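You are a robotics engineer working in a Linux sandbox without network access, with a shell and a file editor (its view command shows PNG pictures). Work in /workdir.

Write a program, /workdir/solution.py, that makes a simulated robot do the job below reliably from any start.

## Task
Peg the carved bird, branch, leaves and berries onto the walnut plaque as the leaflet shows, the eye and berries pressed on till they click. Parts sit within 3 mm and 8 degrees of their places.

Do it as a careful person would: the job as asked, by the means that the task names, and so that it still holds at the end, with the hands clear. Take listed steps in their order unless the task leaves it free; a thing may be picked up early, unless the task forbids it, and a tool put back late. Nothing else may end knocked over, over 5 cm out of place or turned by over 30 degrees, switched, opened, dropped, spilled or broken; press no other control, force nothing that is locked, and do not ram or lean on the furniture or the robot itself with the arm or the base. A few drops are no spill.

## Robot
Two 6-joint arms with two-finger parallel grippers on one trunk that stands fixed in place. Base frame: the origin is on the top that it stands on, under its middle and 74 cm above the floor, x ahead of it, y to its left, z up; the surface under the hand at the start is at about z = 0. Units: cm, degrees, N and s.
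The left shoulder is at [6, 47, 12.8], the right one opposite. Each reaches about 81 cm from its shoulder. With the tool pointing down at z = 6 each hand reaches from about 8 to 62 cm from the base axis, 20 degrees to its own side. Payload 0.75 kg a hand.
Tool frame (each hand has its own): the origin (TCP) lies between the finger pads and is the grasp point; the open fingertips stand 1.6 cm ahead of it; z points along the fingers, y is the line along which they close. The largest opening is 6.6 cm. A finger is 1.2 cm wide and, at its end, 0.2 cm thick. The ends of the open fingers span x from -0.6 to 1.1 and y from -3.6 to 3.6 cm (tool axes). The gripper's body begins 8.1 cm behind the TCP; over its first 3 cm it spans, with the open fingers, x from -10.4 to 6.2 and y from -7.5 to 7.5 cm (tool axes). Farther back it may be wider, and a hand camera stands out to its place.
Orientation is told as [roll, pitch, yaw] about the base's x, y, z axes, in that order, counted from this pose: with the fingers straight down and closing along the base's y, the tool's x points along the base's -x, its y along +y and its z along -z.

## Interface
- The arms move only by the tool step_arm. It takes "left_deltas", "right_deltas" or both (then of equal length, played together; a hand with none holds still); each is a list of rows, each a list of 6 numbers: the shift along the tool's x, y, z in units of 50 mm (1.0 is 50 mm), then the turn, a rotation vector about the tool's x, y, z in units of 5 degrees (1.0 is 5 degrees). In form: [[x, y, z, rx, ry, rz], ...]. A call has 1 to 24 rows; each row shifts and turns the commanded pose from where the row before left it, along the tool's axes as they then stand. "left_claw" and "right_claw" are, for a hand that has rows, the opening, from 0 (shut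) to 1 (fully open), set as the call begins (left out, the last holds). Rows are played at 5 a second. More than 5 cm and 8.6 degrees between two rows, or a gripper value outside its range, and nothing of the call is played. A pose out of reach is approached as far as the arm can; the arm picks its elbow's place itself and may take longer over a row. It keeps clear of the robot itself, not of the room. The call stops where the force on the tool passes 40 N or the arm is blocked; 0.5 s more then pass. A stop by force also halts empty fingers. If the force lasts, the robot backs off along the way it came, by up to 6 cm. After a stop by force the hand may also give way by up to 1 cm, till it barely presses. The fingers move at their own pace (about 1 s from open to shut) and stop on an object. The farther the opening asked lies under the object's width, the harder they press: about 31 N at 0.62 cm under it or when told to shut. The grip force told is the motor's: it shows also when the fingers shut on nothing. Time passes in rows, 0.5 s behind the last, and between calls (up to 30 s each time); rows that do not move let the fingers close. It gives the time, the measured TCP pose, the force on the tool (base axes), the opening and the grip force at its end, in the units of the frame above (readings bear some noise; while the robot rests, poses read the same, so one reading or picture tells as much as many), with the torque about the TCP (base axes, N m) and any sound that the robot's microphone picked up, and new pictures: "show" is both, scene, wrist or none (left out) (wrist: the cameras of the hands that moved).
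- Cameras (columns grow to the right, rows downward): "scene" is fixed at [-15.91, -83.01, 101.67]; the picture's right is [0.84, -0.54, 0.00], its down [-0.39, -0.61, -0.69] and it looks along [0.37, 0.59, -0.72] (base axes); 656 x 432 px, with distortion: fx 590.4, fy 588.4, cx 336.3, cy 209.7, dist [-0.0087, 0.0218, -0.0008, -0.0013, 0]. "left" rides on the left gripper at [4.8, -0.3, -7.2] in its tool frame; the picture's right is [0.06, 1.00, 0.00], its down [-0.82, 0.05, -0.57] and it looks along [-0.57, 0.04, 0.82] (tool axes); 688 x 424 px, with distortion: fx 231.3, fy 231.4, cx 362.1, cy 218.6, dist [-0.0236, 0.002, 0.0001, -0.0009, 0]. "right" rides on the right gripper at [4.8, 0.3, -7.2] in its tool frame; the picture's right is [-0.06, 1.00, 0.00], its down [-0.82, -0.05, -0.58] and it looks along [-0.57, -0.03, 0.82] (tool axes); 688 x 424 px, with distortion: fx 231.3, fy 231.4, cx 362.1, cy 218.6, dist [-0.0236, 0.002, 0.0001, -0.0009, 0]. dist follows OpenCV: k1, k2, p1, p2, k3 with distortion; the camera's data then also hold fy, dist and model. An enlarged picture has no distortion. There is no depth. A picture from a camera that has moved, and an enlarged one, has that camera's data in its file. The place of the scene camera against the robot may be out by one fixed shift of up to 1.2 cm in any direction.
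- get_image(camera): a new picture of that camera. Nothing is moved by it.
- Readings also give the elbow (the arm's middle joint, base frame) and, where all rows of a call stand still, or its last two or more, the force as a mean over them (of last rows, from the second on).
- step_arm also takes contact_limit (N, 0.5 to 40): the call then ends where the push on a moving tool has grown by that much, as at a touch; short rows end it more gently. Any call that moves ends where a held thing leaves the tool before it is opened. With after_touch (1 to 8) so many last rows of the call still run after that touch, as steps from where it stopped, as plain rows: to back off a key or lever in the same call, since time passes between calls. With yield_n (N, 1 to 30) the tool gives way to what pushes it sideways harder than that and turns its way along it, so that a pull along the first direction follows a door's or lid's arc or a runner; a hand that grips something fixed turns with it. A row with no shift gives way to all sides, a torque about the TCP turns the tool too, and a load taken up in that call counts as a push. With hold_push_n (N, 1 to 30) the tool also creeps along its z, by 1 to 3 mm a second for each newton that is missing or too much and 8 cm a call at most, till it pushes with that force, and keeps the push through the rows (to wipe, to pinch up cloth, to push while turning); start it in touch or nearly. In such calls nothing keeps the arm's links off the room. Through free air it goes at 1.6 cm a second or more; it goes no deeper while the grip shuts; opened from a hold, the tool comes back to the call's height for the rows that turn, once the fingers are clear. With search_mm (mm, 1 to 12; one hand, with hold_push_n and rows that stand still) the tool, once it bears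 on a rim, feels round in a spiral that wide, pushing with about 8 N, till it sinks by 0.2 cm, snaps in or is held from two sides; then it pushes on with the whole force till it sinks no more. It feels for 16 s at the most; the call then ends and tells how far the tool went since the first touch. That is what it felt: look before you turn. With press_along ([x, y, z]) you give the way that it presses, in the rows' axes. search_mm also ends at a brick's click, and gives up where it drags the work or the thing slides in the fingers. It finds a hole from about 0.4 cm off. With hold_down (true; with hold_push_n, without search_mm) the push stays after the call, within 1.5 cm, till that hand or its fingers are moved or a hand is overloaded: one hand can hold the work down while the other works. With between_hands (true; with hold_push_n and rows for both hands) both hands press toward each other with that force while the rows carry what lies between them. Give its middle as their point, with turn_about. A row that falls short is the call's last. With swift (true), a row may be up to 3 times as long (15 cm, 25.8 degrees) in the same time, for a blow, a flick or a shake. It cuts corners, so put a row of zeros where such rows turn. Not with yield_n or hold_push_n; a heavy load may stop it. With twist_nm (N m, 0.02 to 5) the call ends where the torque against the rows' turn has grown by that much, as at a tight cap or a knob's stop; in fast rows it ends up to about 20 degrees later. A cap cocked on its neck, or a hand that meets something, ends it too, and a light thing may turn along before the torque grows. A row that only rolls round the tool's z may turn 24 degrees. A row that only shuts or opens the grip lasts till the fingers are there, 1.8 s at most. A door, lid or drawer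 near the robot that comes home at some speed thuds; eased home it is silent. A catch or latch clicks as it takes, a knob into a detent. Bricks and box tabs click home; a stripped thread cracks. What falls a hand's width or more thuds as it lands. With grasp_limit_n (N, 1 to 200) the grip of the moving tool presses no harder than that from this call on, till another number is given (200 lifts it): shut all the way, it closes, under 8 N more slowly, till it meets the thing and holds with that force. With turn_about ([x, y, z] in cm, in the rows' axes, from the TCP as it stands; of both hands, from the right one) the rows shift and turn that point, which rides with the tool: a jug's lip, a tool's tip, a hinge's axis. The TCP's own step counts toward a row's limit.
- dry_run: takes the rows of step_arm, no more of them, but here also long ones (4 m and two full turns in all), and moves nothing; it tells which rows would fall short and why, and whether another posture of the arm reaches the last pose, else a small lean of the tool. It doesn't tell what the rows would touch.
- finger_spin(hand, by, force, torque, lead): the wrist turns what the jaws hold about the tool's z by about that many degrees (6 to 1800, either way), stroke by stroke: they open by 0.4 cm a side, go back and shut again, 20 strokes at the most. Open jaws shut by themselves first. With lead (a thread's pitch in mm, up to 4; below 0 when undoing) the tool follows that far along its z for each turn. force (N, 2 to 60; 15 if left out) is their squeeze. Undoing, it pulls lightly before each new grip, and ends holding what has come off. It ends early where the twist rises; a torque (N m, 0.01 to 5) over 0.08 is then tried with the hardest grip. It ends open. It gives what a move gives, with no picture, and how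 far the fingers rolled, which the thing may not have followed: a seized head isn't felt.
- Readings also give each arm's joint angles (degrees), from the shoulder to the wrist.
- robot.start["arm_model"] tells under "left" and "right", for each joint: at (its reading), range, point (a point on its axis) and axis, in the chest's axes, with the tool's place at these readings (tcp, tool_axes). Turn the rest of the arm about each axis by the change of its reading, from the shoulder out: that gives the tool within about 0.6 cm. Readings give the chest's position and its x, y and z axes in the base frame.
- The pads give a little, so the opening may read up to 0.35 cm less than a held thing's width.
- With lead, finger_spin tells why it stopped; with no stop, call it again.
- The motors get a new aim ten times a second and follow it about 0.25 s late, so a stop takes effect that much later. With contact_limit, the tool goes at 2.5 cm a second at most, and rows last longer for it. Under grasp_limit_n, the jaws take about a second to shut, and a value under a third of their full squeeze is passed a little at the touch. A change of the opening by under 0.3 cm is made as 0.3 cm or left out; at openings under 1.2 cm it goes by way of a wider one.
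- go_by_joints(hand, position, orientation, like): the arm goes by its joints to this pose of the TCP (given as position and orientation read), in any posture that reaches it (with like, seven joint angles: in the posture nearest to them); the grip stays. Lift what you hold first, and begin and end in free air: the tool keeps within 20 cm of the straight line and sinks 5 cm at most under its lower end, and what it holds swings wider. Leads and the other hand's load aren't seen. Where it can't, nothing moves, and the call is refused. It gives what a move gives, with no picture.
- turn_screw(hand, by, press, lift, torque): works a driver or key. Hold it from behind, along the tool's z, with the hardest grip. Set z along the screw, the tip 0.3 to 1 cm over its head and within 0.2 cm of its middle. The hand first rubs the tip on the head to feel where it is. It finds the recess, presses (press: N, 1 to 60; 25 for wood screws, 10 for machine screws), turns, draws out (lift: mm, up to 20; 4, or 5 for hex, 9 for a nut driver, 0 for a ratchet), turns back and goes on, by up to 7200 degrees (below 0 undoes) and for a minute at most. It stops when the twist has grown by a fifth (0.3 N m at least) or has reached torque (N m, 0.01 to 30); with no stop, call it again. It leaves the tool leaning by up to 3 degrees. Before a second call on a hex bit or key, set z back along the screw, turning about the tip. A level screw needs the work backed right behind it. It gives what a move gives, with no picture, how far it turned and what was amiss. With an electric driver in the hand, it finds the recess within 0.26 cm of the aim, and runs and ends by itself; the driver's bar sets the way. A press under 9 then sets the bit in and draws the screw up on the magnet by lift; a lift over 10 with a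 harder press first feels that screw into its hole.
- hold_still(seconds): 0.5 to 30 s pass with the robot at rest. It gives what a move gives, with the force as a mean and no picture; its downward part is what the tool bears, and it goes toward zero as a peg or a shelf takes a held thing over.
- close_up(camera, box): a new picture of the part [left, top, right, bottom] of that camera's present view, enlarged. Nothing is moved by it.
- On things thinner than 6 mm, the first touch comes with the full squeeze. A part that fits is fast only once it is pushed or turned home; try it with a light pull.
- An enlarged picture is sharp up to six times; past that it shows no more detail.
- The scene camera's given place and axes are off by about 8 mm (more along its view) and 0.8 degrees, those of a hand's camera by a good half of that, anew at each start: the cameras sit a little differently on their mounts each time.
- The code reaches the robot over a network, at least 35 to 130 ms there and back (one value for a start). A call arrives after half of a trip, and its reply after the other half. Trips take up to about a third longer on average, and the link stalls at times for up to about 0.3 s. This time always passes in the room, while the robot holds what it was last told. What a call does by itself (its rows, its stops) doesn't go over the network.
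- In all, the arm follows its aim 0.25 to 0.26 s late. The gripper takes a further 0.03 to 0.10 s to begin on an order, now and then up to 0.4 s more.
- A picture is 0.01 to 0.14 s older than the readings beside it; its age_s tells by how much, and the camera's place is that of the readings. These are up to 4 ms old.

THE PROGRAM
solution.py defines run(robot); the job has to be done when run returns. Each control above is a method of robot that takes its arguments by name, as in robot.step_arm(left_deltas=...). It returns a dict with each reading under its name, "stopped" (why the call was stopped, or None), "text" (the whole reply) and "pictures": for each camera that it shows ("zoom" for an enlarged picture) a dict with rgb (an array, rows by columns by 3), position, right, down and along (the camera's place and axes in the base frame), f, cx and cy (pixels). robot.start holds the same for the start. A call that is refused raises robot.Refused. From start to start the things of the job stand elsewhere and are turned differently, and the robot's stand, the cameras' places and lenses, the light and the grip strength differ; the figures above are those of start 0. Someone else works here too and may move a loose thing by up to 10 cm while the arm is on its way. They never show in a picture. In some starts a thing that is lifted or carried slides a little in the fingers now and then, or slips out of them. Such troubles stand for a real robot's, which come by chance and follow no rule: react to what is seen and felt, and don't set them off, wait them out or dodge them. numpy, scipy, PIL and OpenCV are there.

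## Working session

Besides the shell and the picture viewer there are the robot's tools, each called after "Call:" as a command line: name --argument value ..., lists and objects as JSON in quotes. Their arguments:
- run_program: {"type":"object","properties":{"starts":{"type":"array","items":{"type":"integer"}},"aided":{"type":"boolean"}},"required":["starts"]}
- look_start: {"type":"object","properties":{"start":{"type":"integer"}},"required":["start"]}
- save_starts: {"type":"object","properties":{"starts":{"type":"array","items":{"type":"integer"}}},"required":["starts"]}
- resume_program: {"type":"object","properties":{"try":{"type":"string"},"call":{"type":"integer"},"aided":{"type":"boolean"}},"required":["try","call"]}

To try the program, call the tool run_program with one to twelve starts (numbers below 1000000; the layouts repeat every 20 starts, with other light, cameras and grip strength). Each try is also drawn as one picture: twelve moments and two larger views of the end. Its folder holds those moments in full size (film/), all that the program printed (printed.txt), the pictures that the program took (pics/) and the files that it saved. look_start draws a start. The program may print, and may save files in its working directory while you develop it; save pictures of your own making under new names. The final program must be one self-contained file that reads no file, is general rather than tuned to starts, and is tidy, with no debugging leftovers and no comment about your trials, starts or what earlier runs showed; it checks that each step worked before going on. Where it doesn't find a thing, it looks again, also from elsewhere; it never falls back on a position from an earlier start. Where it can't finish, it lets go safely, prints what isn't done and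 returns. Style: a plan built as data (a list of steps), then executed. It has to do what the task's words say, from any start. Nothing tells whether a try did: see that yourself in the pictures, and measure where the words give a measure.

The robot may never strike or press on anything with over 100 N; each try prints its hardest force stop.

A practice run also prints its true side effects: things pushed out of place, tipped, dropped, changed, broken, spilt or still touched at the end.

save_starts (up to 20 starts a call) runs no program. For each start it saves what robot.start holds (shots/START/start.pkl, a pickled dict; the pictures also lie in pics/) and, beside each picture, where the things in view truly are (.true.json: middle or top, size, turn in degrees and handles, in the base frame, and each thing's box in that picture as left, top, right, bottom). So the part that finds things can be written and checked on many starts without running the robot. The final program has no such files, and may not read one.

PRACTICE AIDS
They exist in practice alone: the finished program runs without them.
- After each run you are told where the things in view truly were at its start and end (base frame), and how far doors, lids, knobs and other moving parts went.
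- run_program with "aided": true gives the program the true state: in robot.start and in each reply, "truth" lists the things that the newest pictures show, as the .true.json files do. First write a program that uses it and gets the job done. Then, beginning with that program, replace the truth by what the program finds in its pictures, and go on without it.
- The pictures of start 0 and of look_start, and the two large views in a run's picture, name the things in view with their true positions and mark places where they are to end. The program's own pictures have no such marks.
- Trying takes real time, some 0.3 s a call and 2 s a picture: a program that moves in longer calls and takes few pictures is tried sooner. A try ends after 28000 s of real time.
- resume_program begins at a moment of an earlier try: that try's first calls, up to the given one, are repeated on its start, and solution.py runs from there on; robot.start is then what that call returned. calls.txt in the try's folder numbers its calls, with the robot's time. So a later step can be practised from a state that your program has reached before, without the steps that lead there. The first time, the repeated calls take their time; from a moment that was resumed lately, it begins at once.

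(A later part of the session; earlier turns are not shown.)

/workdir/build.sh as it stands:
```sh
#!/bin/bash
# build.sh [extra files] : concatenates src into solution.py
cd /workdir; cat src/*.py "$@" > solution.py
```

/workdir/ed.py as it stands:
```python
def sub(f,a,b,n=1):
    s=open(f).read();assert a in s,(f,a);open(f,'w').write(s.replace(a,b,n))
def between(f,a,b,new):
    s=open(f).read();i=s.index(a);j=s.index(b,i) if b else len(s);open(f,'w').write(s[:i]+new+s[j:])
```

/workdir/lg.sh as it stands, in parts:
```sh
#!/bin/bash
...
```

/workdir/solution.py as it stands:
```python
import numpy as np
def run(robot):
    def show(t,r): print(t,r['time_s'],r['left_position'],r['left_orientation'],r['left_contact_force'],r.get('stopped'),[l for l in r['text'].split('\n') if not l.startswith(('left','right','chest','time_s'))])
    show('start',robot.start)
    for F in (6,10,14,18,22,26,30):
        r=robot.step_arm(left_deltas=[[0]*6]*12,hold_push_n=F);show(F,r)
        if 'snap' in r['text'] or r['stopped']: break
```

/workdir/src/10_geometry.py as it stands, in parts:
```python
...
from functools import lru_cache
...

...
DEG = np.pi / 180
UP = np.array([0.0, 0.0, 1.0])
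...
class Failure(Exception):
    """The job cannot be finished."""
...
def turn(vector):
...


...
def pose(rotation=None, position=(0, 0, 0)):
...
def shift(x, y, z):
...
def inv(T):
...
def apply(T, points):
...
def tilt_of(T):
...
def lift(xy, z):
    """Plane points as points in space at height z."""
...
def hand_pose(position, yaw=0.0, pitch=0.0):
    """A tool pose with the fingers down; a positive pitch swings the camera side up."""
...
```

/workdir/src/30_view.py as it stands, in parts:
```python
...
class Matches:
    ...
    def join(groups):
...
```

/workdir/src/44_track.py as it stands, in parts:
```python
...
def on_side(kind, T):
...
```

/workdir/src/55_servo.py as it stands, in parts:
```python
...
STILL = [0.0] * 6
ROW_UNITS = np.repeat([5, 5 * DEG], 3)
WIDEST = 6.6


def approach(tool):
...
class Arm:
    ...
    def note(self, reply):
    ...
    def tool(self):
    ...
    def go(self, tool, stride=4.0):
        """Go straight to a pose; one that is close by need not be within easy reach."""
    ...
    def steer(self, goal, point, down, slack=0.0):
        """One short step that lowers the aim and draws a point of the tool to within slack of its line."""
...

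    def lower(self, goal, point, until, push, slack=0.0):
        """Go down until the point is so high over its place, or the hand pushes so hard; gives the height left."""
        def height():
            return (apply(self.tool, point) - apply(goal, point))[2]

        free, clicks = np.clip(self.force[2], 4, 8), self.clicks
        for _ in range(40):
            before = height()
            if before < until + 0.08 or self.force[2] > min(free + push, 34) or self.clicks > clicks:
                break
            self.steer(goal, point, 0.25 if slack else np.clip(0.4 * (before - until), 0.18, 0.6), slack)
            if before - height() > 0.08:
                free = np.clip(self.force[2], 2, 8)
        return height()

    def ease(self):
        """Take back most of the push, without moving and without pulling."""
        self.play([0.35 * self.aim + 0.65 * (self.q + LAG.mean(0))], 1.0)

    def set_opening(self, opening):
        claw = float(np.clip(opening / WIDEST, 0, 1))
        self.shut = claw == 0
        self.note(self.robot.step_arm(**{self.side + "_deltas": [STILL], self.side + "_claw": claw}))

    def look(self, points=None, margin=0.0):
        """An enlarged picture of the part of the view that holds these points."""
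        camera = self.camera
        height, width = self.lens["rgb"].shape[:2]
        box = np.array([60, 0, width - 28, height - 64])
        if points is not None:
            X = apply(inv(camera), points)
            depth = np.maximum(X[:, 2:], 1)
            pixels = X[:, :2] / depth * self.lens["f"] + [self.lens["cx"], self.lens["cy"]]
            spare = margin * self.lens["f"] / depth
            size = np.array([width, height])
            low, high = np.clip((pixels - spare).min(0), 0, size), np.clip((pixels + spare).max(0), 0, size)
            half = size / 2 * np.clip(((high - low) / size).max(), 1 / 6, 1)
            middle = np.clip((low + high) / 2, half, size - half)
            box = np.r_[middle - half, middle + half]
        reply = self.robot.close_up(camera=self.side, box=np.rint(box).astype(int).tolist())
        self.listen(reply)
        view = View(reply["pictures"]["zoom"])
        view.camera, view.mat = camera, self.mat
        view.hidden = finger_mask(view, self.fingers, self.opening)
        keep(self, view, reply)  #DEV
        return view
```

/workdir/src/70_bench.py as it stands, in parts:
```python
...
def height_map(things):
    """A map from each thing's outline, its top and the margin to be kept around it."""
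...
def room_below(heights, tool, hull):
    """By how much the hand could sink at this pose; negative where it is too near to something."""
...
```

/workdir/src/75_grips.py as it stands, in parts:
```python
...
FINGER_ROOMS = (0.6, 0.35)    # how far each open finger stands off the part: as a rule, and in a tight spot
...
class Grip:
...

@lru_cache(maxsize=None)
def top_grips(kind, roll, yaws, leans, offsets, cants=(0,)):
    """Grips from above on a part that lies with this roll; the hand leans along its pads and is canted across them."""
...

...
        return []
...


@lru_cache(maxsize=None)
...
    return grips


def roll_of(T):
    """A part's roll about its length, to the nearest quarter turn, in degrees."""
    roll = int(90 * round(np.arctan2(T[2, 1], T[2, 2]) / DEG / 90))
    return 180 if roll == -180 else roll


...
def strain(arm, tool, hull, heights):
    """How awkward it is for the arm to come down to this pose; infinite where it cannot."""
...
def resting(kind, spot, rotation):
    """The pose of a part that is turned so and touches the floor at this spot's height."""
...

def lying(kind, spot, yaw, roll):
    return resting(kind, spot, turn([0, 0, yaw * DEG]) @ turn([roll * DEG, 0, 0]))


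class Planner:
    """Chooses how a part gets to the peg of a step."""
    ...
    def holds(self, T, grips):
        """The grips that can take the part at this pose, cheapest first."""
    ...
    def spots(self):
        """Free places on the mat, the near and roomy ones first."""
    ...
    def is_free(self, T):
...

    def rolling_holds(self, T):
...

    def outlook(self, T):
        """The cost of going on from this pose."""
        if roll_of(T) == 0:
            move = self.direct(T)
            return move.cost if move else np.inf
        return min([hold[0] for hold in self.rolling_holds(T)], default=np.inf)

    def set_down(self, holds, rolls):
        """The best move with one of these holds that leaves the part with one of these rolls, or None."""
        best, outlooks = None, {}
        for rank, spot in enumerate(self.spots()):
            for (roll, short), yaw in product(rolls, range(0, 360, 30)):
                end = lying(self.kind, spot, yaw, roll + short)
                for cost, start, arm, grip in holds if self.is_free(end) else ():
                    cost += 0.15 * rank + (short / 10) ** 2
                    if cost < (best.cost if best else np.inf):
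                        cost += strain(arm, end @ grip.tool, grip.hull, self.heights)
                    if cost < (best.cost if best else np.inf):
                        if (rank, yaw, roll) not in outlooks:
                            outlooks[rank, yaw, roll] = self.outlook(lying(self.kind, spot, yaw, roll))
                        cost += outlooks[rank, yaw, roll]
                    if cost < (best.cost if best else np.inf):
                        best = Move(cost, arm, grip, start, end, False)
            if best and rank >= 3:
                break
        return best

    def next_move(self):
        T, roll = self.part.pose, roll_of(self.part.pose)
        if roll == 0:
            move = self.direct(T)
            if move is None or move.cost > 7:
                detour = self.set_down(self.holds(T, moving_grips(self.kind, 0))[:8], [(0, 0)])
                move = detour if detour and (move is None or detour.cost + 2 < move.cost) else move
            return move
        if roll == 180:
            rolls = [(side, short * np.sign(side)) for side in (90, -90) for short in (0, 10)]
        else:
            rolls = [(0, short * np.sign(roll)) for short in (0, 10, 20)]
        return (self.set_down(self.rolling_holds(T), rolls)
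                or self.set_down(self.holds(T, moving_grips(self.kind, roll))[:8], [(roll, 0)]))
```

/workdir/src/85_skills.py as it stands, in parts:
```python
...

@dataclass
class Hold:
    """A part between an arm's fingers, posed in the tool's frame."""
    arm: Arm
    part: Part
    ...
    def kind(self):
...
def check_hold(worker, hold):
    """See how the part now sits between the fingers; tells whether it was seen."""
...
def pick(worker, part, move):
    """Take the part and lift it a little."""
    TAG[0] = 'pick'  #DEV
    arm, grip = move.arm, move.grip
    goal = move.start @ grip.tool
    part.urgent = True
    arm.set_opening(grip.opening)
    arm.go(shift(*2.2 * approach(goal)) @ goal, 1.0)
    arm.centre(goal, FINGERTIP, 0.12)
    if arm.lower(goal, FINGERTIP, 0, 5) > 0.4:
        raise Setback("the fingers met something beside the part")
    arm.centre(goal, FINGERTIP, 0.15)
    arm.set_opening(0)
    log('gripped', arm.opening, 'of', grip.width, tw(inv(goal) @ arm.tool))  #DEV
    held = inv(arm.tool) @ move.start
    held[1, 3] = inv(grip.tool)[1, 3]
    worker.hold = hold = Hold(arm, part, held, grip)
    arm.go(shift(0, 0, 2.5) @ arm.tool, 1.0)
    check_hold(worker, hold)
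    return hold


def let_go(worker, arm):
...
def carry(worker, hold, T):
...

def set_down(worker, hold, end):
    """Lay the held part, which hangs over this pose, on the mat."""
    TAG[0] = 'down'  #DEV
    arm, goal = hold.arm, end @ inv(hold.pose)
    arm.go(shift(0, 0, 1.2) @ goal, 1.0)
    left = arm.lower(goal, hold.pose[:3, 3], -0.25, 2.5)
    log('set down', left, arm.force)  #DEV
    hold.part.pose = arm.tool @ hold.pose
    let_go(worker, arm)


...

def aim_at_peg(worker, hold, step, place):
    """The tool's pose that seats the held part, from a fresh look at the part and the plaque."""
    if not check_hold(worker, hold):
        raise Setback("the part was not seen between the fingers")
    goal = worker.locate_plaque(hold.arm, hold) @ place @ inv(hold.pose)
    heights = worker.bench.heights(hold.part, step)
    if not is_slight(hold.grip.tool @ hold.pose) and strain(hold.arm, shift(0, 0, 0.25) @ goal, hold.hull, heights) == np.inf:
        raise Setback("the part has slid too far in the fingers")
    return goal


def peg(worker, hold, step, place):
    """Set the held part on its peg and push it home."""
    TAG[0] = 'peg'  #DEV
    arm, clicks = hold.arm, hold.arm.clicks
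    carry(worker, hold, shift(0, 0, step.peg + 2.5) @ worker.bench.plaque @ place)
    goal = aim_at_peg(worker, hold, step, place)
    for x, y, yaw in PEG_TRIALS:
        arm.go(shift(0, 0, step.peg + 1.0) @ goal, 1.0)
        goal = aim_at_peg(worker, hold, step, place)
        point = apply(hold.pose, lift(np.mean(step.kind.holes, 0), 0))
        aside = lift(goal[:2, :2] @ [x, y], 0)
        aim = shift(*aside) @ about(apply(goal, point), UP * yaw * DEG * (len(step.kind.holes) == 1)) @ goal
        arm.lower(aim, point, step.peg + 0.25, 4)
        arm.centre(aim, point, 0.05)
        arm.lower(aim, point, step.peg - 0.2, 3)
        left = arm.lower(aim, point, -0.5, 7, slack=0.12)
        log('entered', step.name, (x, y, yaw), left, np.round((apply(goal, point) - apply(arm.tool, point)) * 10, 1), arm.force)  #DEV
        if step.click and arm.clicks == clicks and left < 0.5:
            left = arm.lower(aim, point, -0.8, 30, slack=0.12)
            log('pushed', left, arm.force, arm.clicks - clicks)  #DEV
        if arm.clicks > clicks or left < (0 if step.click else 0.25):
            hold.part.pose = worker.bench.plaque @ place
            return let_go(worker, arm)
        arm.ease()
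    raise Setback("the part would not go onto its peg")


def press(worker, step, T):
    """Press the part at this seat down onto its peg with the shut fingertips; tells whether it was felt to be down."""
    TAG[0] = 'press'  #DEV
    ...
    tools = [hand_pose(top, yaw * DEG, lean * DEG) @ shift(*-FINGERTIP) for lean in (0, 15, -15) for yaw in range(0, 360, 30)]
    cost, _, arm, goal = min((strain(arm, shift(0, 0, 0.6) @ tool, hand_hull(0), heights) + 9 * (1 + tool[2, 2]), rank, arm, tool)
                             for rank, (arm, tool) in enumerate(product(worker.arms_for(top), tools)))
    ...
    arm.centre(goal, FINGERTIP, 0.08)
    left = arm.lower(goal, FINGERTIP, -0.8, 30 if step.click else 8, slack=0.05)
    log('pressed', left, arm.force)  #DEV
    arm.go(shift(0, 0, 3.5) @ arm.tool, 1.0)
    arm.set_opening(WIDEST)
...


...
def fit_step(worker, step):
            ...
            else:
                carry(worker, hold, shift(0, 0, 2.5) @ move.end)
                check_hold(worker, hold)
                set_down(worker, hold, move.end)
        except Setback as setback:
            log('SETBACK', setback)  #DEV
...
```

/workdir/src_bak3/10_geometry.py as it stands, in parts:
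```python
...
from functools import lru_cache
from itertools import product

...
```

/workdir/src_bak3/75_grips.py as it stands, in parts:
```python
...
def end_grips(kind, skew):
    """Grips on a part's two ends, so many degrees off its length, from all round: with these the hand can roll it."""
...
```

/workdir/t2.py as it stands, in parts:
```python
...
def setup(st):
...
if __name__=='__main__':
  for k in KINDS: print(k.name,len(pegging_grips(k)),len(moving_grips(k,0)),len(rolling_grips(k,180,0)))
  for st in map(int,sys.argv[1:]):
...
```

```bash
cd /workdir && rm -rf src_bak3 && cp -r src src_bak3 && cat > p1.py <<'EOF'
from ed import *
f='src/75_grips.py'
between(f,'@lru_cache(maxsize=None)\ndef end_grips','def roll_of','''def end_grips_at(kind, tool, cost):
    """The grips with the tool at this pose that have both ends of the part well inside the pads, facing each other."""
    X = apply(inv(tool), kind.shape.points) - FINGERTIP
    inside = np.minimum(0.5 - 0.15 * X[:, 2] - abs(X[:, 0]), -X[:, 2])
    low, high = X[inside > -0.3, 1].min(initial=0), X[inside > -0.3, 1].max(initial=0)
    ends = [(inside > 0) & (abs(X[:, 1] - y) < 0.04) for y in (low, high)]
    bite, width = min(inside[end].max(initial=0) for end in ends), high - low
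    if bite < 0.12:
        return []
    askew = np.linalg.norm(X[ends[0], None, ::2] - X[ends[1], ::2], axis=2).min() / width
    return [Grip(tool @ shift(0, (low + high) / 2, 0), width, width + 2 * room,
                 cost + 10 * max(0, 0.4 - bite) + (askew / 0.1) ** 2 + 8 * (FINGER_ROOMS[0] - room))
            for room in FINGER_ROOMS if askew < 0.25 and width + 2 * room < WIDEST]


@lru_cache(maxsize=None)
def rolling_grips(kind, roll, pitch):
    """The best grip on the ends of a part that lies so, for each lean from which the hand can roll it toward upright."""
    T, floor = resting(kind, 0 * UP, turn([0, pitch * DEG, 0]) @ turn([roll * DEG, 0, 0])), height_map([])
    middle, grips = (0, 0, 0.45 * kind.shape.size[2]), []
    for side, lean, yaw in product((1, -1) if abs(roll) > 135 else (np.sign(roll),), range(25, 51, 5), (90, -90)):
        hand = turn([(side * lean - roll) * DEG, 0, 0]) @ hand_pose((0, 0, 0), yaw * DEG)[:3, :3]
        options = [grip for skew, x, z in product(range(-16, 17, 4), np.arange(-0.45, 0.5, 0.15), np.arange(0, 1, 0.15))
                   for grip in end_grips_at(kind, pose(turn([0, 0, skew * DEG]) @ hand, middle) @ shift(*[x, 0, z] - FINGERTIP),
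                                            (skew / 20) ** 2 + abs(x) + z)]
        clear = (grip for grip in sorted(options, key=lambda grip: grip.cost)
                 if room_below(floor, T @ grip.tool, grip.hull) > 0.04)
        grips += islice(clear, 2)
    return grips


''')
between(f,'    def rolling_holds','    def outlook','''    def rolling_holds(self, T):
        roll, pitch = np.degrees([np.arctan2(T[2, 1], T[2, 2]), -np.arcsin(T[2, 0])])
        return self.holds(T, rolling_grips(self.kind, 5 * round(roll / 5), 2 * round(pitch / 2)))

''')
sub('src/10_geometry.py','from itertools import product','from itertools import islice, product')
sub('t2.py','len(end_grips(k,0))','len(rolling_grips(k,180,0))')
EOF
python3 p1.py && cat dev.py | head -30 && cat > t4.py <<'EOF'
from dev import *
for k,cases in ((LEAF,[(180,0),(90,0),(90,14),(90,-12),(-90,14)]),(TAIL,[(180,0),(90,0),(-90,0),(90,8),(-90,-8)]),(WING,[(180,0),(90,0)]),(BERRY,[(90,0)]),(EYE,[(90,0),(180,0)])):
    for r,p in cases:
        t0=time.time();g=rolling_grips(k,r,p)
        T=resting(k,0*UP,turn([0,p*DEG,0])@turn([r*DEG,0,0]))
        print(k.name,r,p,f'{time.time()-t0:.1f}s',len(g),' '.join(f"{np.arccos(-(T@x.tool)[2,2])/DEG:.0f}/{np.arcsin(abs(x.tool[1,1]))/DEG:.0f}:{x.cost:.1f}" for x in g[::2][:12]))
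EOF
python3 t4.py
```

```text
import glob,pickle,sys,time
for _f in sorted(glob.glob('/workdir/src/*.py')): exec(compile(open(_f).read(),_f,'exec'))
from scipy.optimize import least_squares
np.set_printoptions(precision=3,suppress=True,linewidth=200)
VERBOSE=0
def log(*a): print(*a)
PLQ=flat_pose(32.7,0,3.0,-90*DEG)
def mkview(s):
    p=dict(s);p['rgb']=cv2.imdecode(s['rgb'],1)[...,::-1];v=View(p);v.s=s;v.tag=s.get('tag');v.hand=s.get('hand')
    if 'mat' in s: v.mat=s['mat']
    if 'camera' in s: v.camera=s['camera'];v.hidden=finger_mask(v,s['fingers'],s['opening'])
    return v
def load(run,start='*'):
    shots,st=pickle.load(open(glob.glob(f'/workdir/runs/{run:03d}_start{start}/shots.pkl')[0],'rb'))
    return [mkview(s) for s in shots],st
def bgr(v): return np.ascontiguousarray(v.rgb[...,::-1].astype('u1'))
def mont(ims,cols,w=None,out='/workdir/pics/m.png'):
    if w: ims=[cv2.resize(i,(w,int(i.shape[0]*w/i.shape[1])),interpolation=cv2.INTER_AREA) for i in ims]
    h=max(i.shape[0] for i in ims);w=max(i.shape[1] for i in ims)
    ims=[np.pad(i,((0,h-i.shape[0]),(0,w-i.shape[1]),(0,0))) for i in ims]
    while len(ims)%cols: ims.append(ims[0]*0)
    cv2.imwrite(out,np.vstack([np.hstack(ims[r:r+cols]) for r in range(0,len(ims),cols)]))
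def dots(im,px,c=(0,255,255),k=1,r=1):
    for u in px:
        if np.isfinite(u).all() and abs(u).max()<5000: cv2.circle(im,tuple(np.rint(((u+.5)*k-.5)*16).astype(int)),int(r*16),c,-1,cv2.LINE_AA,4)
def locate(v):
    sc,P=search_plaque(v,[32.7,0],16,np.radians(np.arange(-102,-77,2)))
    T,info,sh=fit_plaque(v,inv(v.camera)@P,pose_weight(2,6*DEG));v.camera=PLQ@inv(T);return sh
NAMES={'carved branch':BRANCH,'carved tail':TAIL,'carved bird body':BODY,'carved wing':WING,'carved leaf':LEAF,'eye bead':EYE,'wooden berry':BERRY}
import json
leaf 180 0 0.7s 44 25/0:0.2 25/0:0.1 30/0:0.2 30/0:0.1 35/0:0.2 35/0:0.1 40/0:0.3 40/0:0.3 45/0:0.3 45/0:0.3 50/0:0.4 25/0:0.1
leaf 90 0 0.3s 22 25/0:0.4 25/0:0.5 30/0:0.4 30/0:0.5 35/0:0.4 35/0:0.5 40/0:0.4 40/0:0.5 45/0:0.3 45/0:0.3 50/0:0.3
leaf 90 14 0.4s 22 27/4:3.4 27/4:3.4 31/4:3.7 31/4:3.7 36/4:3.9 36/4:3.9 40/8:4.9 40/8:4.9 46/4:3.1 46/4:3.1 50/8:4.5
leaf 90 -12 0.4s 22 26/4:1.4 26/4:1.4 32/0:1.4 32/0:1.4 37/0:1.9 37/0:1.9 41/0:1.7 41/0:1.7 46/0:1.4 46/0:1.4 51/0:1.2
leaf -90 14 0.4s 22 27/4:3.4 27/4:3.4 31/4:3.7 31/4:3.7 36/4:3.9 36/4:3.9 40/8:4.9 40/8:4.9 46/4:3.1 46/4:3.1 50/8:4.5
tail 180 0 0.6s 44 25/16:1.2 25/16:1.2 30/16:1.2 30/16:1.2 35/16:1.2 35/16:1.2 40/16:1.3 40/16:1.3 45/16:1.3 45/16:1.3 50/16:1.3 25/16:1.5
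tail 90 0 0.3s 22 28/12:2.4 28/12:2.4 32/12:2.0 32/12:2.0 37/12:2.2 37/12:2.2 41/12:2.5 41/12:2.5 46/12:2.7 46/12:2.7 51/12:2.8
tail -90 0 0.3s 22 26/8:6.3 26/8:6.3 31/8:6.4 31/8:6.4 36/8:6.4 36/8:6.4 40/4:7.5 40/4:7.5 46/8:6.0 46/8:6.0 50/8:7.3
tail 90 8 0.3s 22 32/12:2.4 32/12:2.4 36/12:2.5 36/12:2.5 40/12:3.2 40/12:3.2 44/12:3.1 44/12:3.1 48/12:3.0 48/12:3.0 53/12:3.2
tail -90 -8 0.3s 20 25/8:6.3 30/8:6.4 30/8:6.4 35/8:6.4 35/8:6.4 40/4:7.5 40/4:7.5 45/8:6.0 45/8:6.0 50/4:7.5
wing 180 0 0.6s 44 25/4:2.1 25/4:2.1 30/4:2.1 30/4:2.1 35/4:2.1 35/4:2.1 40/4:2.1 40/4:2.1 45/4:2.1 45/4:2.1 50/4:2.1 25/4:2.4
wing 90 0 0.3s 22 26/8:2.2 26/8:2.2 31/8:2.2 31/8:2.2 36/8:2.2 36/8:2.2 41/8:2.2 41/8:2.2 46/8:2.2 46/8:2.2 50/8:2.2
berry 90 0 0.6s 22 25/0:0.2 25/0:0.2 30/0:0.2 30/0:0.2 35/0:0.2 35/0:0.2 40/0:0.2 40/0:0.2 45/0:0.2 45/0:0.2 50/0:0.1
eye 90 0 0.7s 22 25/0:0.5 25/0:0.5 30/4:1.1 30/4:1.1 35/0:1.1 35/0:1.1 40/0:1.0 40/0:1.0 45/0:0.9 45/0:0.9 50/0:1.0
eye 180 0 1.3s 44 25/0:0.0 25/0:0.0 30/0:0.0 30/0:0.0 35/0:0.0 35/0:0.0 40/4:0.1 40/4:0.1 45/0:0.2 45/0:0.1 50/0:0.2 25/0:0.0
```

```bash
cd /workdir && cat > p2.py <<'EOF'
from ed import *
f='src/85_skills.py'
sub(f,'''

@dataclass
class Hold:''','''# Where the hand leads a part under the push, to rock it upright where it has cocked on its peg: tool x and y.
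ROCKING = [(0.25, 0), (-0.25, 0), (0, 0), (0, 0.25), (0, -0.25), (0, 0)]
SQUEEZE_TO_MOVE, SQUEEZE_TO_PEG = 12, 200


@dataclass
class Hold:''')
sub(f,'''    if arm.lower(goal, FINGERTIP, 0, 5) > 0.4:''','''    if arm.lower(goal, FINGERTIP, -0.15 * on_side(part.kind, move.start), 5) > 0.4:''')
sub(f,'''    arm.set_opening(0)
    log('gripped\'''','''    arm.set_opening(0, SQUEEZE_TO_PEG if move.final else SQUEEZE_TO_MOVE)
    log('gripped\'''')
between(f,'def set_down(worker','def aim_at_peg','''def set_down(worker, hold, spot, hand):
    """Lay the held part on this spot of the mat, with the hand turned so."""
    def end():
        return resting(hold.kind, lift(spot[:2], MAT_TOP), hand @ hold.pose[:3, :3])

    TAG[0] = 'down'  #DEV
    carry(worker, hold, shift(0, 0, 2.5) @ end())
    check_hold(worker, hold)
    arm, goal = hold.arm, end() @ inv(hold.pose)
    arm.go(shift(0, 0, 1.2) @ goal, 1.0)
    left = arm.lower(goal, hold.pose[:3, 3], -0.25, 2.5)
    log('set down', left, arm.force)  #DEV
    hold.part.pose = arm.tool @ hold.pose
    let_go(worker, arm)


def put_aside(worker, hold):
    """Lay the held part on a free spot of the mat, with the hand leaning as it does now."""
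    arm, planner = hold.arm, Planner(worker.arms, worker.bench, hold.part)
    for spot, yaw in product(planner.spots(), np.radians([0, 45, -45, 90, -90, 135, -135, 180])):
        hand = turn([0, 0, yaw]) @ arm.tool[:3, :3]
        end = resting(hold.kind, spot, hand @ hold.pose[:3, :3])
        if planner.is_free(end) and strain(arm, shift(0, 0, 0.6) @ end @ inv(hold.pose), hold.hull, planner.heights) < np.inf:
            return set_down(worker, hold, spot, hand)
    raise Failure("there is no room to lay the part down")


def click_home(arm, goal, point, push):
    """Push until the catch takes, rocking the part if the push alone does not do it."""
    clicks = arm.clicks
    arm.lower(goal, point, -0.8, push, slack=0.15)
    log('pushed', arm.force, arm.clicks - clicks)  #DEV
    for aside in np.repeat(ROCKING, 3, axis=0):
        if arm.clicks > clicks:
            break
        surplus = np.linalg.norm(arm.force) - HARDEST_PUSH
        arm.steer(shift(*goal[:2, :2] @ aside, 0) @ goal, point, -0.3 * (surplus > 0))
        log('  rock', aside, np.round((apply(arm.tool, point) - apply(goal, point)) @ goal[:3, :3] * 10, 1), arm.force, arm.clicks - clicks)  #DEV


''')
sub(f,'''            left = arm.lower(aim, point, -0.8, 30, slack=0.12)
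            log('pushed', left, arm.force, arm.clicks - clicks)  #DEV
        if arm.clicks > clicks or left < (0 if step.click else 0.25):
''','''            click_home(arm, aim, point, 18)
            left = arm.height_over(aim, point)
        if arm.clicks > clicks or left < 0.25:
''')
sub(f,'+ 9 * (1 + tool[2, 2])','+ 600 * (1 + tool[2, 2])')
sub(f,'''    left = arm.lower(goal, FINGERTIP, -0.8, 30 if step.click else 8, slack=0.05)
    log('pressed', left, arm.force)  #DEV
''','''    if step.click:
        click_home(arm, goal, FINGERTIP, HARDEST_PUSH)
    else:
        arm.lower(goal, FINGERTIP, -0.8, 8, slack=0.05)
    left = arm.height_over(goal, FINGERTIP)
    log('pressed', left, arm.force, tilt_of(goal) / DEG)  #DEV
''')
sub(f,'''                carry(worker, hold, shift(0, 0, 2.5) @ move.end)
                check_hold(worker, hold)
                set_down(worker, hold, move.end)
''','''                set_down(worker, hold, move.end[:3, 3], (move.end @ move.grip.tool)[:3, :3])
''')
f='src/55_servo.py'
sub(f,'WIDEST = 6.6\n','WIDEST = 6.6\nHARDEST_PUSH = 33\n')
between(f,'    def lower(self','    def ease','''    def height_over(self, goal, point):
        return (apply(self.tool, point) - apply(goal, point))[2]

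    def lower(self, goal, point, until, push, slack=0.0):
        """Go down until the point is so high over its place, or the hand pushes so hard; gives the height left."""
        free, clicks = np.clip(self.force[2], 4, 8), self.clicks
        for _ in range(40):
            before = self.height_over(goal, point)
            resisted = self.force[2] > free + push or np.linalg.norm(self.force) > HARDEST_PUSH
            if before < until + 0.08 or resisted or self.clicks > clicks:
                break
            self.steer(goal, point, 0.25 if slack else np.clip(0.4 * (before - until), 0.18, 0.6), slack)
            if before - self.height_over(goal, point) > 0.08:
                free = np.clip(self.force[2], 2, 8)
        return self.height_over(goal, point)

''')
between(f,'    def set_opening','    def look','''    def set_opening(self, opening, squeeze=None):
        """Open or shut the fingers; a squeeze that is given holds from now on."""
        order = {self.side + "_deltas": [STILL], self.side + "_claw": float(np.clip(opening / WIDEST, 0, 1))}
        self.note(self.robot.step_arm(**order, **{"grasp_limit_n": squeeze} if squeeze else {}))

''')
EOF
grep -n "\.shut" src/*.py; python3 p2.py; grep -n "def on_side" -A4 src/*.py; grep -n "\.shut" src/*.py
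```

```text
src/55_servo.py:26:        self.clicks, self.shut = 0, False
src/55_servo.py:157:        self.shut = claw == 0
src/44_track.py:147:def on_side(kind, T):
src/44_track.py-148-    return not kind.round and abs(T[2, 2]) < 0.35
src/44_track.py-149-
src/44_track.py-150-
src/44_track.py-151-def leanings(view, kind, T):
src/55_servo.py:27:        self.clicks, self.shut = 0, False
```

```bash
cd /workdir && cat > p3.py <<'EOF'
from ed import *
f='src/85_skills.py'
between(f,'        if step.click and arm.clicks == clicks and left < 0.5:','            hold.part.pose = worker.bench.plaque @ place','''        if arm.clicks > clicks or left < (0.55 * step.peg if step.click else 0.25):
            if step.click and arm.clicks == clicks:
                click_home(arm, aim, point, 18)
''')
sub('src/55_servo.py','self.clicks, self.shut = 0, False','self.clicks = 0')
sub('lg.sh','/\\] pushed/ {if ($NF==1) next}','/\\] pushed/ {if ($NF==1) next}\n/ rock / {if ($NF!=1) next}')
EOF
python3 p3.py; timeout 570 python3 t2.py 0 2 3 5 9 12 16 7 14; ./build.sh devtools.py e11.py; cat e11.py | head
```

```text
branch 360 2324 0
tail 216 3060 44
body 216 2102 0
wing 216 3372 44
leaf 216 3620 44
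eye 20 96 44
berry 36 324 44
0 12s tail l1.2 l1.2 l1.2 l1.2 l1.2
2 2s leaf 3 r2.7 r2.3 r0.0
3 2s leaf 2 r2.6 r3.1 r0.8
5 2s leaf 3 r0.0 r0.0; leaf 4 r2.6 r2.3 r0.0
9 11s tail l1.7 l1.2 l1.2 l1.2 l1.2
12 3s branch r5.0; leaf 1 r1.7 r1.7; leaf 3 r2.6 r2.3 r0.0
16 3s leaf 3 r0.4 r2.3 r0.0; leaf 4 r2.3 r0.0; missing berry 3
7 3s leaf 2 r0.8 r0.8; berry 2 r2.3 r0.0
14 3s leaf 2 r1.9 r0.8; leaf 4 r2.6 r2.3 r0.0; berry 3 r0.8 r0.0
_run=run
def run(robot):
    try: _run(robot)
    finally: dump(robot)
```

```bash
cd /workdir && cat > t4.py <<'EOF'
from t2 import *
arms,b=setup(0);part=[p for p in b.loose if p.kind is TAIL][0]
P=Planner(arms,b,part,PLAN[1]);H=P.rolling_holds(part.pose);print(len(H),np.round(TAIL.shape.rings[0,:,:2],2).tolist())
floor=height_map([])
for g in rolling_grips(TAIL,180,0)[::2]:
    s=''
    for roll in (90,-90):
        for pitch in (-9,0,9):
            T=resting(TAIL,0*UP,turn([0,pitch*DEG,0])@turn([roll*DEG,0,0]));t=T@g.tool
            if t[2,2]<-0.6: s+=f' r{roll} p{pitch}: lean {np.arccos(-t[2,2])/DEG:.0f} room {room_below(floor,t,g.hull):.2f};'
    if s: print(np.round(g.tool[:3,3],2),s)
for roll in (90,-90):
    c=TAIL.shape.corners
    print(roll,[(p,round(float(apply(resting(TAIL,0*UP,turn([0,p*DEG,0])@turn([roll*DEG,0,0])),c.mean(0))[2]),2)) for p in range(-20,21,4)])
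EOF
python3 t4.py
```

```text
32 [[1.93, -1.24], [2.45, -0.3], [2.66, 0.36], [2.75, 1.44], [-2.37, 0.7], [-2.87, -0.93]]
[ 0.14  0.54 -1.01]  r90 p-9: lean 50 room -0.48; r90 p0: lean 52 room -1.01;
[ 0.29  1.07 -0.56]  r90 p-9: lean 50 room 0.26; r90 p0: lean 52 room -0.35;
[ 0.18  0.68 -0.96]  r90 p-9: lean 45 room 0.31; r90 p0: lean 47 room -0.30; r90 p9: lean 50 room -0.46;
[ 0.32  1.17 -0.46]  r90 p-9: lean 45 room 0.31; r90 p0: lean 47 room -0.30; r90 p9: lean 50 room -0.46;
[ 0.22  0.82 -0.89]  r90 p-9: lean 41 room 0.36; r90 p0: lean 43 room -0.25; r90 p9: lean 46 room -0.41;
[-0.24 -0.76 -0.42]  r-90 p0: lean 52 room -0.45; r-90 p9: lean 50 room 0.43;
[-0.09 -0.24 -0.88]  r-90 p0: lean 52 room -1.12; r-90 p9: lean 50 room -0.32;
[-0.24 -0.75 -0.03]  r-90 p-9: lean 50 room -1.34; r-90 p0: lean 47 room -0.54; r-90 p9: lean 45 room 0.36;
[-0.1  -0.27 -0.53]  r-90 p-9: lean 50 room -1.34; r-90 p0: lean 47 room -0.54; r-90 p9: lean 45 room 0.36;
[-0.13 -0.38 -0.72]  r-90 p-9: lean 46 room -1.31; r-90 p0: lean 43 room -0.50; r-90 p9: lean 41 room 0.39;
90 [(-20, 2.12), (-16, 1.9), (-12, 1.67), (-8, 1.44), (-4, 1.2), (0, 1.25), (4, 1.33), (8, 1.41), (12, 1.48), (16, 1.54), (20, 1.59)]
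-90 [(-20, 1.7), (-16, 1.51), (-12, 1.31), (-8, 1.12), (-4, 1.28), (0, 1.42), (4, 1.56), (8, 1.69), (12, 1.81), (16, 1.92), (20, 2.03)]
```

```bash
cd /workdir && cat > p4.py <<'EOF'
from ed import *
f='src/75_grips.py'
sub(f,'''def lying(kind, spot, yaw, roll):
    return resting(kind, spot, turn([0, 0, yaw * DEG]) @ turn([roll * DEG, 0, 0]))
''','''def lying(kind, spot, yaw, roll, pitch=0):
    return resting(kind, spot, Rotation.from_euler("xyz", [roll, pitch, yaw], degrees=True).as_matrix())
''')
sub(f,'T, floor = resting(kind, 0 * UP, turn([0, pitch * DEG, 0]) @ turn([roll * DEG, 0, 0])), height_map([])','T, floor = lying(kind, 0 * UP, 0, roll, pitch), height_map([])')
sub(f,'''        """The best move with one of these holds that leaves the part with one of these rolls, or None."""''','''        """The best move with one of these holds that leaves the part with one of these rolls, or None.

        With each roll come the roll and the pitch that the part makes up for by itself once it is let go.
        """''')
sub(f,'''            for (roll, short), yaw in product(rolls, range(0, 360, 30)):
                end = lying(self.kind, spot, yaw, roll + short)''','''            for (roll, short, pitch), yaw in product(rolls, range(0, 360, 30)):
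                end = lying(self.kind, spot, yaw, roll + short, pitch)''')
sub(f,'cost += 0.15 * rank + (short / 10) ** 2','cost += 0.15 * rank + (short / 10) ** 2 + (pitch / 8) ** 2')
sub(f,'[:8], [(0, 0)])','[:8], [(0, 0, 0)])')
sub(f,'[(side, short * np.sign(side)) for side in (90, -90) for short in (0, 10)]','[(side, short * np.sign(side), pitch) for side, short, pitch in product((90, -90), (0, 10), (0, -8, 8))]')
sub(f,'[(0, short * np.sign(roll)) for short','[(0, short * np.sign(roll), 0) for short')
sub(f,'[:8], [(roll, 0)]))','[:8], [(roll, 0, 0)]))')
EOF
python3 p4.py; timeout 570 python3 t2.py 0 2 9 17 18 8 13 1 15 19 4 6 11; ./build.sh devtools.py e11.py
```

```text
branch 360 2324 0
tail 216 3060 44
body 216 2102 0
wing 216 3372 44
leaf 216 3620 44
eye 20 96 44
berry 36 324 44
0 3s tail l6.3 l3.5 l0.2
2 2s leaf 3 r2.7 r2.3 r0.0
9 2s tail l6.4 l3.5 l0.2
17 4s leaf 2 r2.7 r0.8; leaf 4 r2.6 r2.3 r0.0
18 3s leaf 1 r1.7 r1.7; leaf 3 r2.6 r2.3 r0.0
8 2s missing leaf 5; berry 2 r1.9 r0.0
13 2s berry 3 r2.0 r0.0
1 2s branch l1.6 l0.7
15 1s 
19 2s branch l4.1 l0.9; missing leaf 5
4 1s 
6 1s 
11 2s leaf 1 r1.7 r1.7; leaf 4 r1.0 r0.0
```

```bash
cd /workdir && ./build.sh devtools.py e11.py && python3 -c "import ast;ast.parse(open('solution.py').read());print('ok')"
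```

```text
ok
```

Call:
run_program --starts '[9,2,3,5,14,17]'

```text
start 9: the program ran to its end; ended at 852 s after 791 calls; force stops 0; side effects: none; picture: runs/028_start9/film.png
truly, at the start (base frame, cm): carved branch middle [47.4, 1.1, 2.0], turned -98.0 degrees; carved bird body middle [27.3, 21.3, 2.4], turned -107.0 degrees; carved tail middle [17.7, 31.6, 0.8], turned 27.0 degrees; carved wing middle [49.4, 22.3, 1.9], turned -61.0 degrees; carved leaf middle [18.0, -4.8, 1.4], turned 33.0 degrees; carved leaf middle [15.4, -15.7, 0.8], turned -125.0 degrees; carved leaf middle [24.9, -30.4, 2.0], turned -84.0 degrees; carved leaf middle [24.7, -17.4, 2.0], turned -130.0 degrees; carved leaf middle [39.7, -17.7, 2.0], turned -117.0 degrees; eye bead middle [37.4, 16.7, 1.7], turned 13.0 degrees; wooden berry middle [45.6, -11.2, 2.0], turned -138.0 degrees; wooden berry middle [42.1, -34.9, 2.0], turned -116.0 degrees; wooden berry middle [50.5, -29.3, 2.0], turned -30.0 degrees; walnut plaque middle [32.7, 0.0, 2.6], turned -90.0 degrees; bird plaque project board middle [36.2, 0.0, 1.0], turned -90.0 degrees; leaflet middle [64.1, 0.9, 13.3], turned -91.0 degrees
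truly, at the end (base frame, cm): carved branch middle [29.0, 5.6, 3.8], turned -90.0 degrees; carved bird body middle [35.7, 1.0, 4.2], turned -90.0 degrees; carved tail middle [28.4, -2.3, 3.8], turned -90.0 degrees; carved wing middle [34.3, -0.3, 5.3], turned -90.0 degrees; carved leaf middle [27.8, -9.1, 3.8], turned -124.0 degrees; carved leaf middle [33.8, -9.3, 3.8], turned -80.0 degrees; carved leaf middle [38.3, -6.1, 3.8], turned -40.0 degrees; carved leaf middle [37.9, 8.5, 3.8], turned 40.0 degrees; carved leaf middle [32.8, 8.2, 3.8], turned 70.0 degrees; eye bead middle [39.1, 1.8, 5.1], turned -67.0 degrees; wooden berry middle [26.0, 5.1, 3.8], turned 141.0 degrees; wooden berry middle [30.6, -5.3, 3.8], turned -114.0 degrees; wooden berry middle [34.0, -4.6, 3.8], turned 36.0 degrees; duster middle [28.5, -44.2, 1.9], its own corners [[37.2, -44.5, 0.1], [25.9, -50.6, 0.1], [28.7, -39.4, 0.1], [35.0, -42.8, 3.6]], 17% lying open; yellow plug middle [11.5, -65.3, 0.7], turned -90.0 degrees; yellow plug middle [11.5, -70.7, 0.7], turned -90.0 degrees
All parts are on the plaque.

start 2: the program ran to its end; ended at 944 s after 840 calls; force stops 0; side effects: none; picture: runs/028_start2/film.png
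truly, at the start (base frame, cm): carved branch middle [49.3, 17.9, 2.0], turned 76.0 degrees; carved bird body middle [14.8, 5.6, 1.2], turned 94.0 degrees; carved tail middle [25.9, 29.4, 2.0], turned -44.0 degrees; carved wing middle [51.1, 28.4, 1.9], turned 67.0 degrees; carved leaf middle [15.8, -16.6, 0.8], turned 129.0 degrees; carved leaf middle [25.1, -22.9, 2.0], turned 105.0 degrees; carved leaf middle [16.5, -6.0, 0.8], turned -72.0 degrees; carved leaf middle [26.7, -30.3, 2.0], turned -85.0 degrees; carved leaf middle [49.2, -6.8, 2.0], turned 8.0 degrees; eye bead middle [39.6, 15.7, 1.7], turned -104.0 degrees; wooden berry middle [50.7, -17.2, 2.0], turned -101.0 degrees; wooden berry middle [41.6, -29.5, 2.0], turned -164.0 degrees; wooden berry middle [48.0, -31.2, 2.0], turned -54.0 degrees; walnut plaque middle [32.7, 0.0, 2.6], turned -90.0 degrees; bird plaque project board middle [36.2, 0.0, 1.0], turned -90.0 degrees; leaflet middle [63.5, 0.0, 13.3], turned -90.0 degrees
truly, at the end (base frame, cm): carved branch middle [29.0, 5.6, 3.8], turned -90.0 degrees; carved bird body middle [35.6, 1.0, 4.2], turned -91.0 degrees; carved tail middle [28.4, -2.3, 3.8], turned -90.0 degrees; carved wing middle [34.2, -0.2, 5.3], turned -91.0 degrees; carved leaf middle [33.8, -9.3, 3.8], turned -80.0 degrees; carved leaf middle [37.9, 8.6, 3.8], turned 40.0 degrees; carved leaf middle [27.8, -9.1, 3.8], turned -125.0 degrees; carved leaf middle [32.8, 8.2, 3.8], turned 70.0 degrees; carved leaf middle [38.2, -6.1, 3.8], turned -40.0 degrees; eye bead middle [39.1, 1.8, 5.1], turned -166.0 degrees; wooden berry middle [30.6, -5.3, 3.8], turned 112.0 degrees; wooden berry middle [26.0, 5.1, 3.8], turned 48.0 degrees; wooden berry middle [34.0, -4.6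, 3.8], turned 21.0 degrees; duster middle [28.5, -44.2, 1.9], its own corners [[37.2, -44.5, 0.1], [25.9, -50.6, 0.1], [28.7, -39.4, 0.1], [35.0, -42.8, 3.6]], 17% lying open; walnut plaque middle [32.8, 0.1, 2.6], turned -90.0 degrees; bird plaque project board middle [36.2, 0.0, 1.0], turned -90.0 degrees
All parts are on the plaque.

start 3: the program ran to its end; ended at 442 s after 208 calls; force stops 0; side effects: none; picture: runs/028_start3/film.png
truly, at the start (base frame, cm): carved branch middle [47.3, -1.5, 2.0], turned -110.0 degrees; carved bird body middle [16.0, 19.7, 1.8], turned 101.0 degrees; carved tail middle [20.7, 31.5, 2.0], turned 124.0 degrees; carved wing middle [47.9, 26.5, 1.9], turned 162.0 degrees; carved leaf middle [17.5, -8.1, 0.8], turned 64.0 degrees; carved leaf middle [16.6, -20.9, 0.8], turned -66.0 degrees; carved leaf middle [26.1, -17.2, 2.0], turned -85.0 degrees; carved leaf middle [17.2, -26.8, 0.8], turned -169.0 degrees; carved leaf middle [38.8, -20.3, 2.0], turned 43.0 degrees; eye bead middle [51.1, 13.7, 1.7], turned 39.0 degrees; wooden berry middle [43.5, -15.4, 2.0], turned -32.0 degrees; wooden berry middle [37.5, -26.0, 2.0], turned -139.0 degrees; wooden berry middle [38.5, -30.2, 2.0], turned -113.0 degrees; walnut plaque middle [32.7, 0.0, 2.6], turned -90.0 degrees; bird plaque project board middle [36.2, 0.0, 1.0], turned -90.0 degrees; duster middle [28.5, -44.2, 1.9], its own corners [[37.2, -44.5, 0.1], [25.9, -50.6, 0.1], [28.7, -39.4, 0.1], [34.9, -42.9, 3.6]], 17% lying open
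truly, at the end (base frame, cm): carved branch middle [47.3, -1.5, 2.0], turned -110.0 degrees; carved bird body middle [16.0, 19.7, 1.8], turned 101.0 degrees; carved tail middle [20.7, 31.5, 2.0], turned 124.0 degrees; carved wing middle [47.9, 26.5, 1.9], turned 162.0 degrees; carved leaf middle [17.5, -8.1, 0.8], turned 64.0 degrees; carved leaf middle [16.6, -20.9, 0.8], turned -66.0 degrees; carved leaf middle [26.1, -17.2, 2.0], turned -85.0 degrees; carved leaf middle [17.2, -26.8, 0.8], turned -169.0 degrees; carved leaf middle [38.8, -20.3, 2.0], turned 43.0 degrees; eye bead middle [51.1, 13.7, 1.7], turned 39.0 degrees; wooden berry middle [43.5, -15.4, 2.0], turned -32.0 degrees; wooden berry middle [37.5, -26.0, 2.0], turned -139.0 degrees; wooden berry middle [38.5, -30.2, 2.0], turned -113.0 degrees; duster middle [28.5, -44.2, 1.9], its own corners [[37.2, -44.5, 0.1], [25.9, -50.6, 0.1], [28.7, -39.4, 0.1], [34.9, -42.9, 3.6]], 17% lying open; yellow plug middle [11.5, -65.3, 0.7], turned -90.0 degrees; yellow plug middle [11.5, -70.7, 0.7], turned -90.0 degrees
Stopped: there were too many setbacks.
Not done: branch, tail, body, wing, eye, leaf 1, leaf 2, leaf 3, leaf 4, leaf 5, berry 1, berry 2, berry 3.

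start 5: the program ran to its end; ended at 944 s after 934 calls; force stops 0; side effects: none; picture: runs/028_start5/film.png
truly, at the start (base frame, cm): carved branch middle [49.1, -0.3, 2.0], turned 88.0 degrees; carved bird body middle [18.7, 19.3, 1.9], turned -9.0 degrees; carved tail middle [28.1, 27.1, 2.0], turned 126.0 degrees; carved wing middle [41.4, 32.1, 1.9], turned -92.0 degrees; carved leaf middle [25.0, -29.0, 2.0], turned -71.0 degrees; carved leaf middle [31.0, -17.4, 2.0], turned -56.0 degrees; carved leaf middle [18.6, -6.7, 0.8], turned -96.0 degrees; carved leaf middle [16.6, -30.6, 0.8], turned -64.0 degrees; carved leaf middle [37.8, -15.7, 2.0], turned 175.0 degrees; eye bead middle [43.3, 15.8, 1.7], turned 81.0 degrees; wooden berry middle [50.2, -16.8, 2.0], turned -52.0 degrees; wooden berry middle [36.5, -27.1, 2.0], turned 16.0 degrees; wooden berry middle [33.1, -32.9, 2.0], turned -79.0 degrees; walnut plaque middle [32.7, 0.0, 2.6], turned -90.0 degrees; bird plaque project board middle [36.2, 0.0, 1.0], turned -90.0 degrees; leaflet middle [63.5, 0.0, 13.3], turned -90.0 degrees
truly, at the end (base frame, cm): carved branch middle [28.9, 5.5, 3.8], turned -90.0 degrees; carved bird body middle [35.6, 0.9, 4.2], turned -90.0 degrees; carved tail middle [28.4, -2.3, 3.8], turned -90.0 degrees; carved wing middle [34.1, -0.3, 5.3], turned -91.0 degrees; carved leaf middle [37.8, 8.5, 3.8], turned 40.0 degrees; carved leaf middle [32.8, 8.1, 3.8], turned 70.0 degrees; carved leaf middle [27.7, -9.2, 3.8], turned -124.0 degrees; carved leaf middle [33.7, -9.4, 3.8], turned -80.0 degrees; carved leaf middle [38.2, -6.2, 3.8], turned -41.0 degrees; eye bead middle [39.1, 1.7, 5.1], turned -1.0 degrees; wooden berry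 middle [34.0, -4.7, 3.8], turned -143.0 degrees; wooden berry middle [26.0, 5.0, 3.8], turned 30.0 degrees; wooden berry middle [30.6, -5.4, 3.8], turned -73.0 degrees; duster middle [28.5, -44.2, 1.9], its own corners [[37.2, -44.5, 0.1], [25.9, -50.6, 0.1], [28.7, -39.4, 0.1], [35.0, -42.8, 3.6]], 17% lying open; yellow plug middle [11.5, -65.3, 0.7], turned -90.0 degrees; yellow plug middle [11.5, -70.7, 0.7], turned -90.0 degrees
All parts are on the plaque.

start 14: the program ran to its end; ended at 812 s after 723 calls; force stops 1, the hardest at 40 N; side effects: none; picture: runs/028_start14/film.png
truly, at the start (base frame, cm): carved branch middle [48.0, 4.9, 2.0], turned 101.0 degrees; carved bird body middle [16.1, 6.6, 1.2], turned -166.0 degrees; carved tail middle [25.2, 32.7, 2.0], turned -82.0 degrees; carved wing middle [43.3, 28.3, 1.9], turned -54.0 degrees; carved leaf middle [29.5, -20.6, 2.0], turned -114.0 degrees; carved leaf middle [19.1, -32.1, 1.4], turned -62.0 degrees; carved leaf middle [17.3, -20.3, 0.8], turned 4.0 degrees; carved leaf middle [17.0, -13.0, 0.8], turned 83.0 degrees; carved leaf middle [48.6, -12.8, 2.0], turned -102.0 degrees; eye bead middle [46.8, 20.3, 1.7], turned -7.0 degrees; wooden berry middle [37.2, -18.0, 2.0], turned -102.0 degrees; wooden berry middle [37.6, -25.4, 2.0], turned -21.0 degrees; wooden berry middle [53.2, -29.5, 0.8], turned 119.0 degrees; walnut plaque middle [32.7, 0.0, 2.6], turned -90.0 degrees; bird plaque project board middle [36.2, 0.0, 1.0], turned -90.0 degrees; duster middle [28.5, -44.2, 1.9], its own corners [[37.2, -44.5, 0.1], [25.9, -50.6, 0.1], [28.7, -39.4, 0.1], [35.0, -42.8, 3.6]], 17% lying open
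truly, at the end (base frame, cm): carved branch middle [28.7, 5.4, 3.8], turned -89.0 degrees; carved bird body middle [35.5, 0.8, 4.2], turned -90.0 degrees; carved tail middle [28.3, -2.5, 3.8], turned -89.0 degrees; carved wing middle [34.0, -0.4, 5.3], turned -90.0 degrees; carved leaf middle [32.6, 8.0, 3.8], turned 72.0 degrees; carved leaf middle [27.7, -9.3, 3.8], turned -124.0 degrees; carved leaf middle [38.2, -6.2, 3.8], turned -40.0 degrees; carved leaf middle [33.8, -9.5, 3.8], turned -79.0 degrees; carved leaf middle [37.6, 8.4, 3.8], turned 40.0 degrees; eye bead middle [39.0, 1.7, 5.1], turned -90.0 degrees; wooden berry middle [25.8, 4.9, 3.9], turned 101.0 degrees; wooden berry middle [37.6, -25.4, 2.0], turned -21.0 degrees; wooden berry middle [53.2, -29.5, 0.8], turned 119.0 degrees; duster middle [28.5, -44.2, 1.9], its own corners [[37.2, -44.5, 0.1], [25.9, -50.6, 0.1], [28.7, -39.4, 0.1], [35.0, -42.8, 3.6]], 17% lying open; walnut plaque middle [32.6, -0.1, 2.6], turned -89.0 degrees; bird plaque project board middle [36.2, 0.0, 1.0], turned -90.0 degrees
Stopped: there is no room to lay the part down.
Not done: berry 1, berry 2, berry 3.

start 17: the program ran to its end; ended at 1073 s after 820 calls; force stops 0; side effects: none; picture: runs/028_start17/film.png
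truly, at the start (base frame, cm): carved branch middle [49.9, 0.3, 2.0], turned 92.0 degrees; carved bird body middle [25.3, 22.5, 2.4], turned 86.0 degrees; carved tail middle [29.1, 35.3, 2.0], turned 175.0 degrees; carved wing middle [44.7, 26.2, 1.9], turned -75.0 degrees; carved leaf middle [31.5, -17.3, 2.0], turned -72.0 degrees; carved leaf middle [19.3, -33.0, 1.6], turned 9.0 degrees; carved leaf middle [15.6, -16.6, 0.8], turned 65.0 degrees; carved leaf middle [17.3, -23.1, 0.8], turned -72.0 degrees; carved leaf middle [37.7, -20.5, 2.0], turned -85.0 degrees; eye bead middle [49.8, -9.6, 1.7], turned 66.0 degrees; wooden berry middle [42.1, -16.4, 2.0], turned 146.0 degrees; wooden berry middle [41.7, -27.8, 2.0], turned 19.0 degrees; wooden berry middle [49.7, -33.7, 2.0], turned 42.0 degrees; walnut plaque middle [32.7, 0.0, 2.6], turned -90.0 degrees; bird plaque project board middle [36.2, 0.0, 1.0], turned -90.0 degrees; leaflet middle [63.7, 1.4, 13.3], turned -89.0 degrees
truly, at the end (base frame, cm): carved branch middle [28.8, 5.5, 3.8], turned -90.0 degrees; carved bird body middle [35.5, 0.9, 4.2], turned -90.0 degrees; carved tail middle [28.3, -2.4, 3.8], turned -90.0 degrees; carved wing middle [34.1, -0.4, 5.3], turned -91.0 degrees; carved leaf middle [31.5, -17.3, 2.0], turned -72.0 degrees; carved leaf middle [19.3, -33.0, 1.6], turned 10.0 degrees; carved leaf middle [15.6, -16.6, 0.8], turned 65.0 degrees; carved leaf middle [17.3, -23.1, 0.8], turned -72.0 degrees; carved leaf middle [37.7, -20.5, 2.0], turned -85.0 degrees; eye bead middle [47.2, -11.3, 1.7], turned -98.0 degrees; wooden berry middle [42.1, -16.4, 2.0], turned 146.0 degrees; wooden berry middle [41.7, -27.8, 2.0], turned 19.0 degrees; wooden berry middle [49.7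, -33.7, 2.0], turned 42.0 degrees; duster middle [28.5, -44.2, 1.9], its own corners [[37.2, -44.5, 0.1], [25.9, -50.6, 0.1], [28.7, -39.4, 0.1], [34.9, -42.8, 3.7]], 17% lying open; yellow plug middle [11.5, -65.3, 0.7], turned -90.0 degrees; yellow plug middle [11.5, -70.7, 0.7], turned -90.0 degrees
Stopped: there were too many setbacks.
Not done: eye, leaf 1, leaf 2, leaf 3, leaf 4, leaf 5, berry 1, berry 2, berry 3.
```

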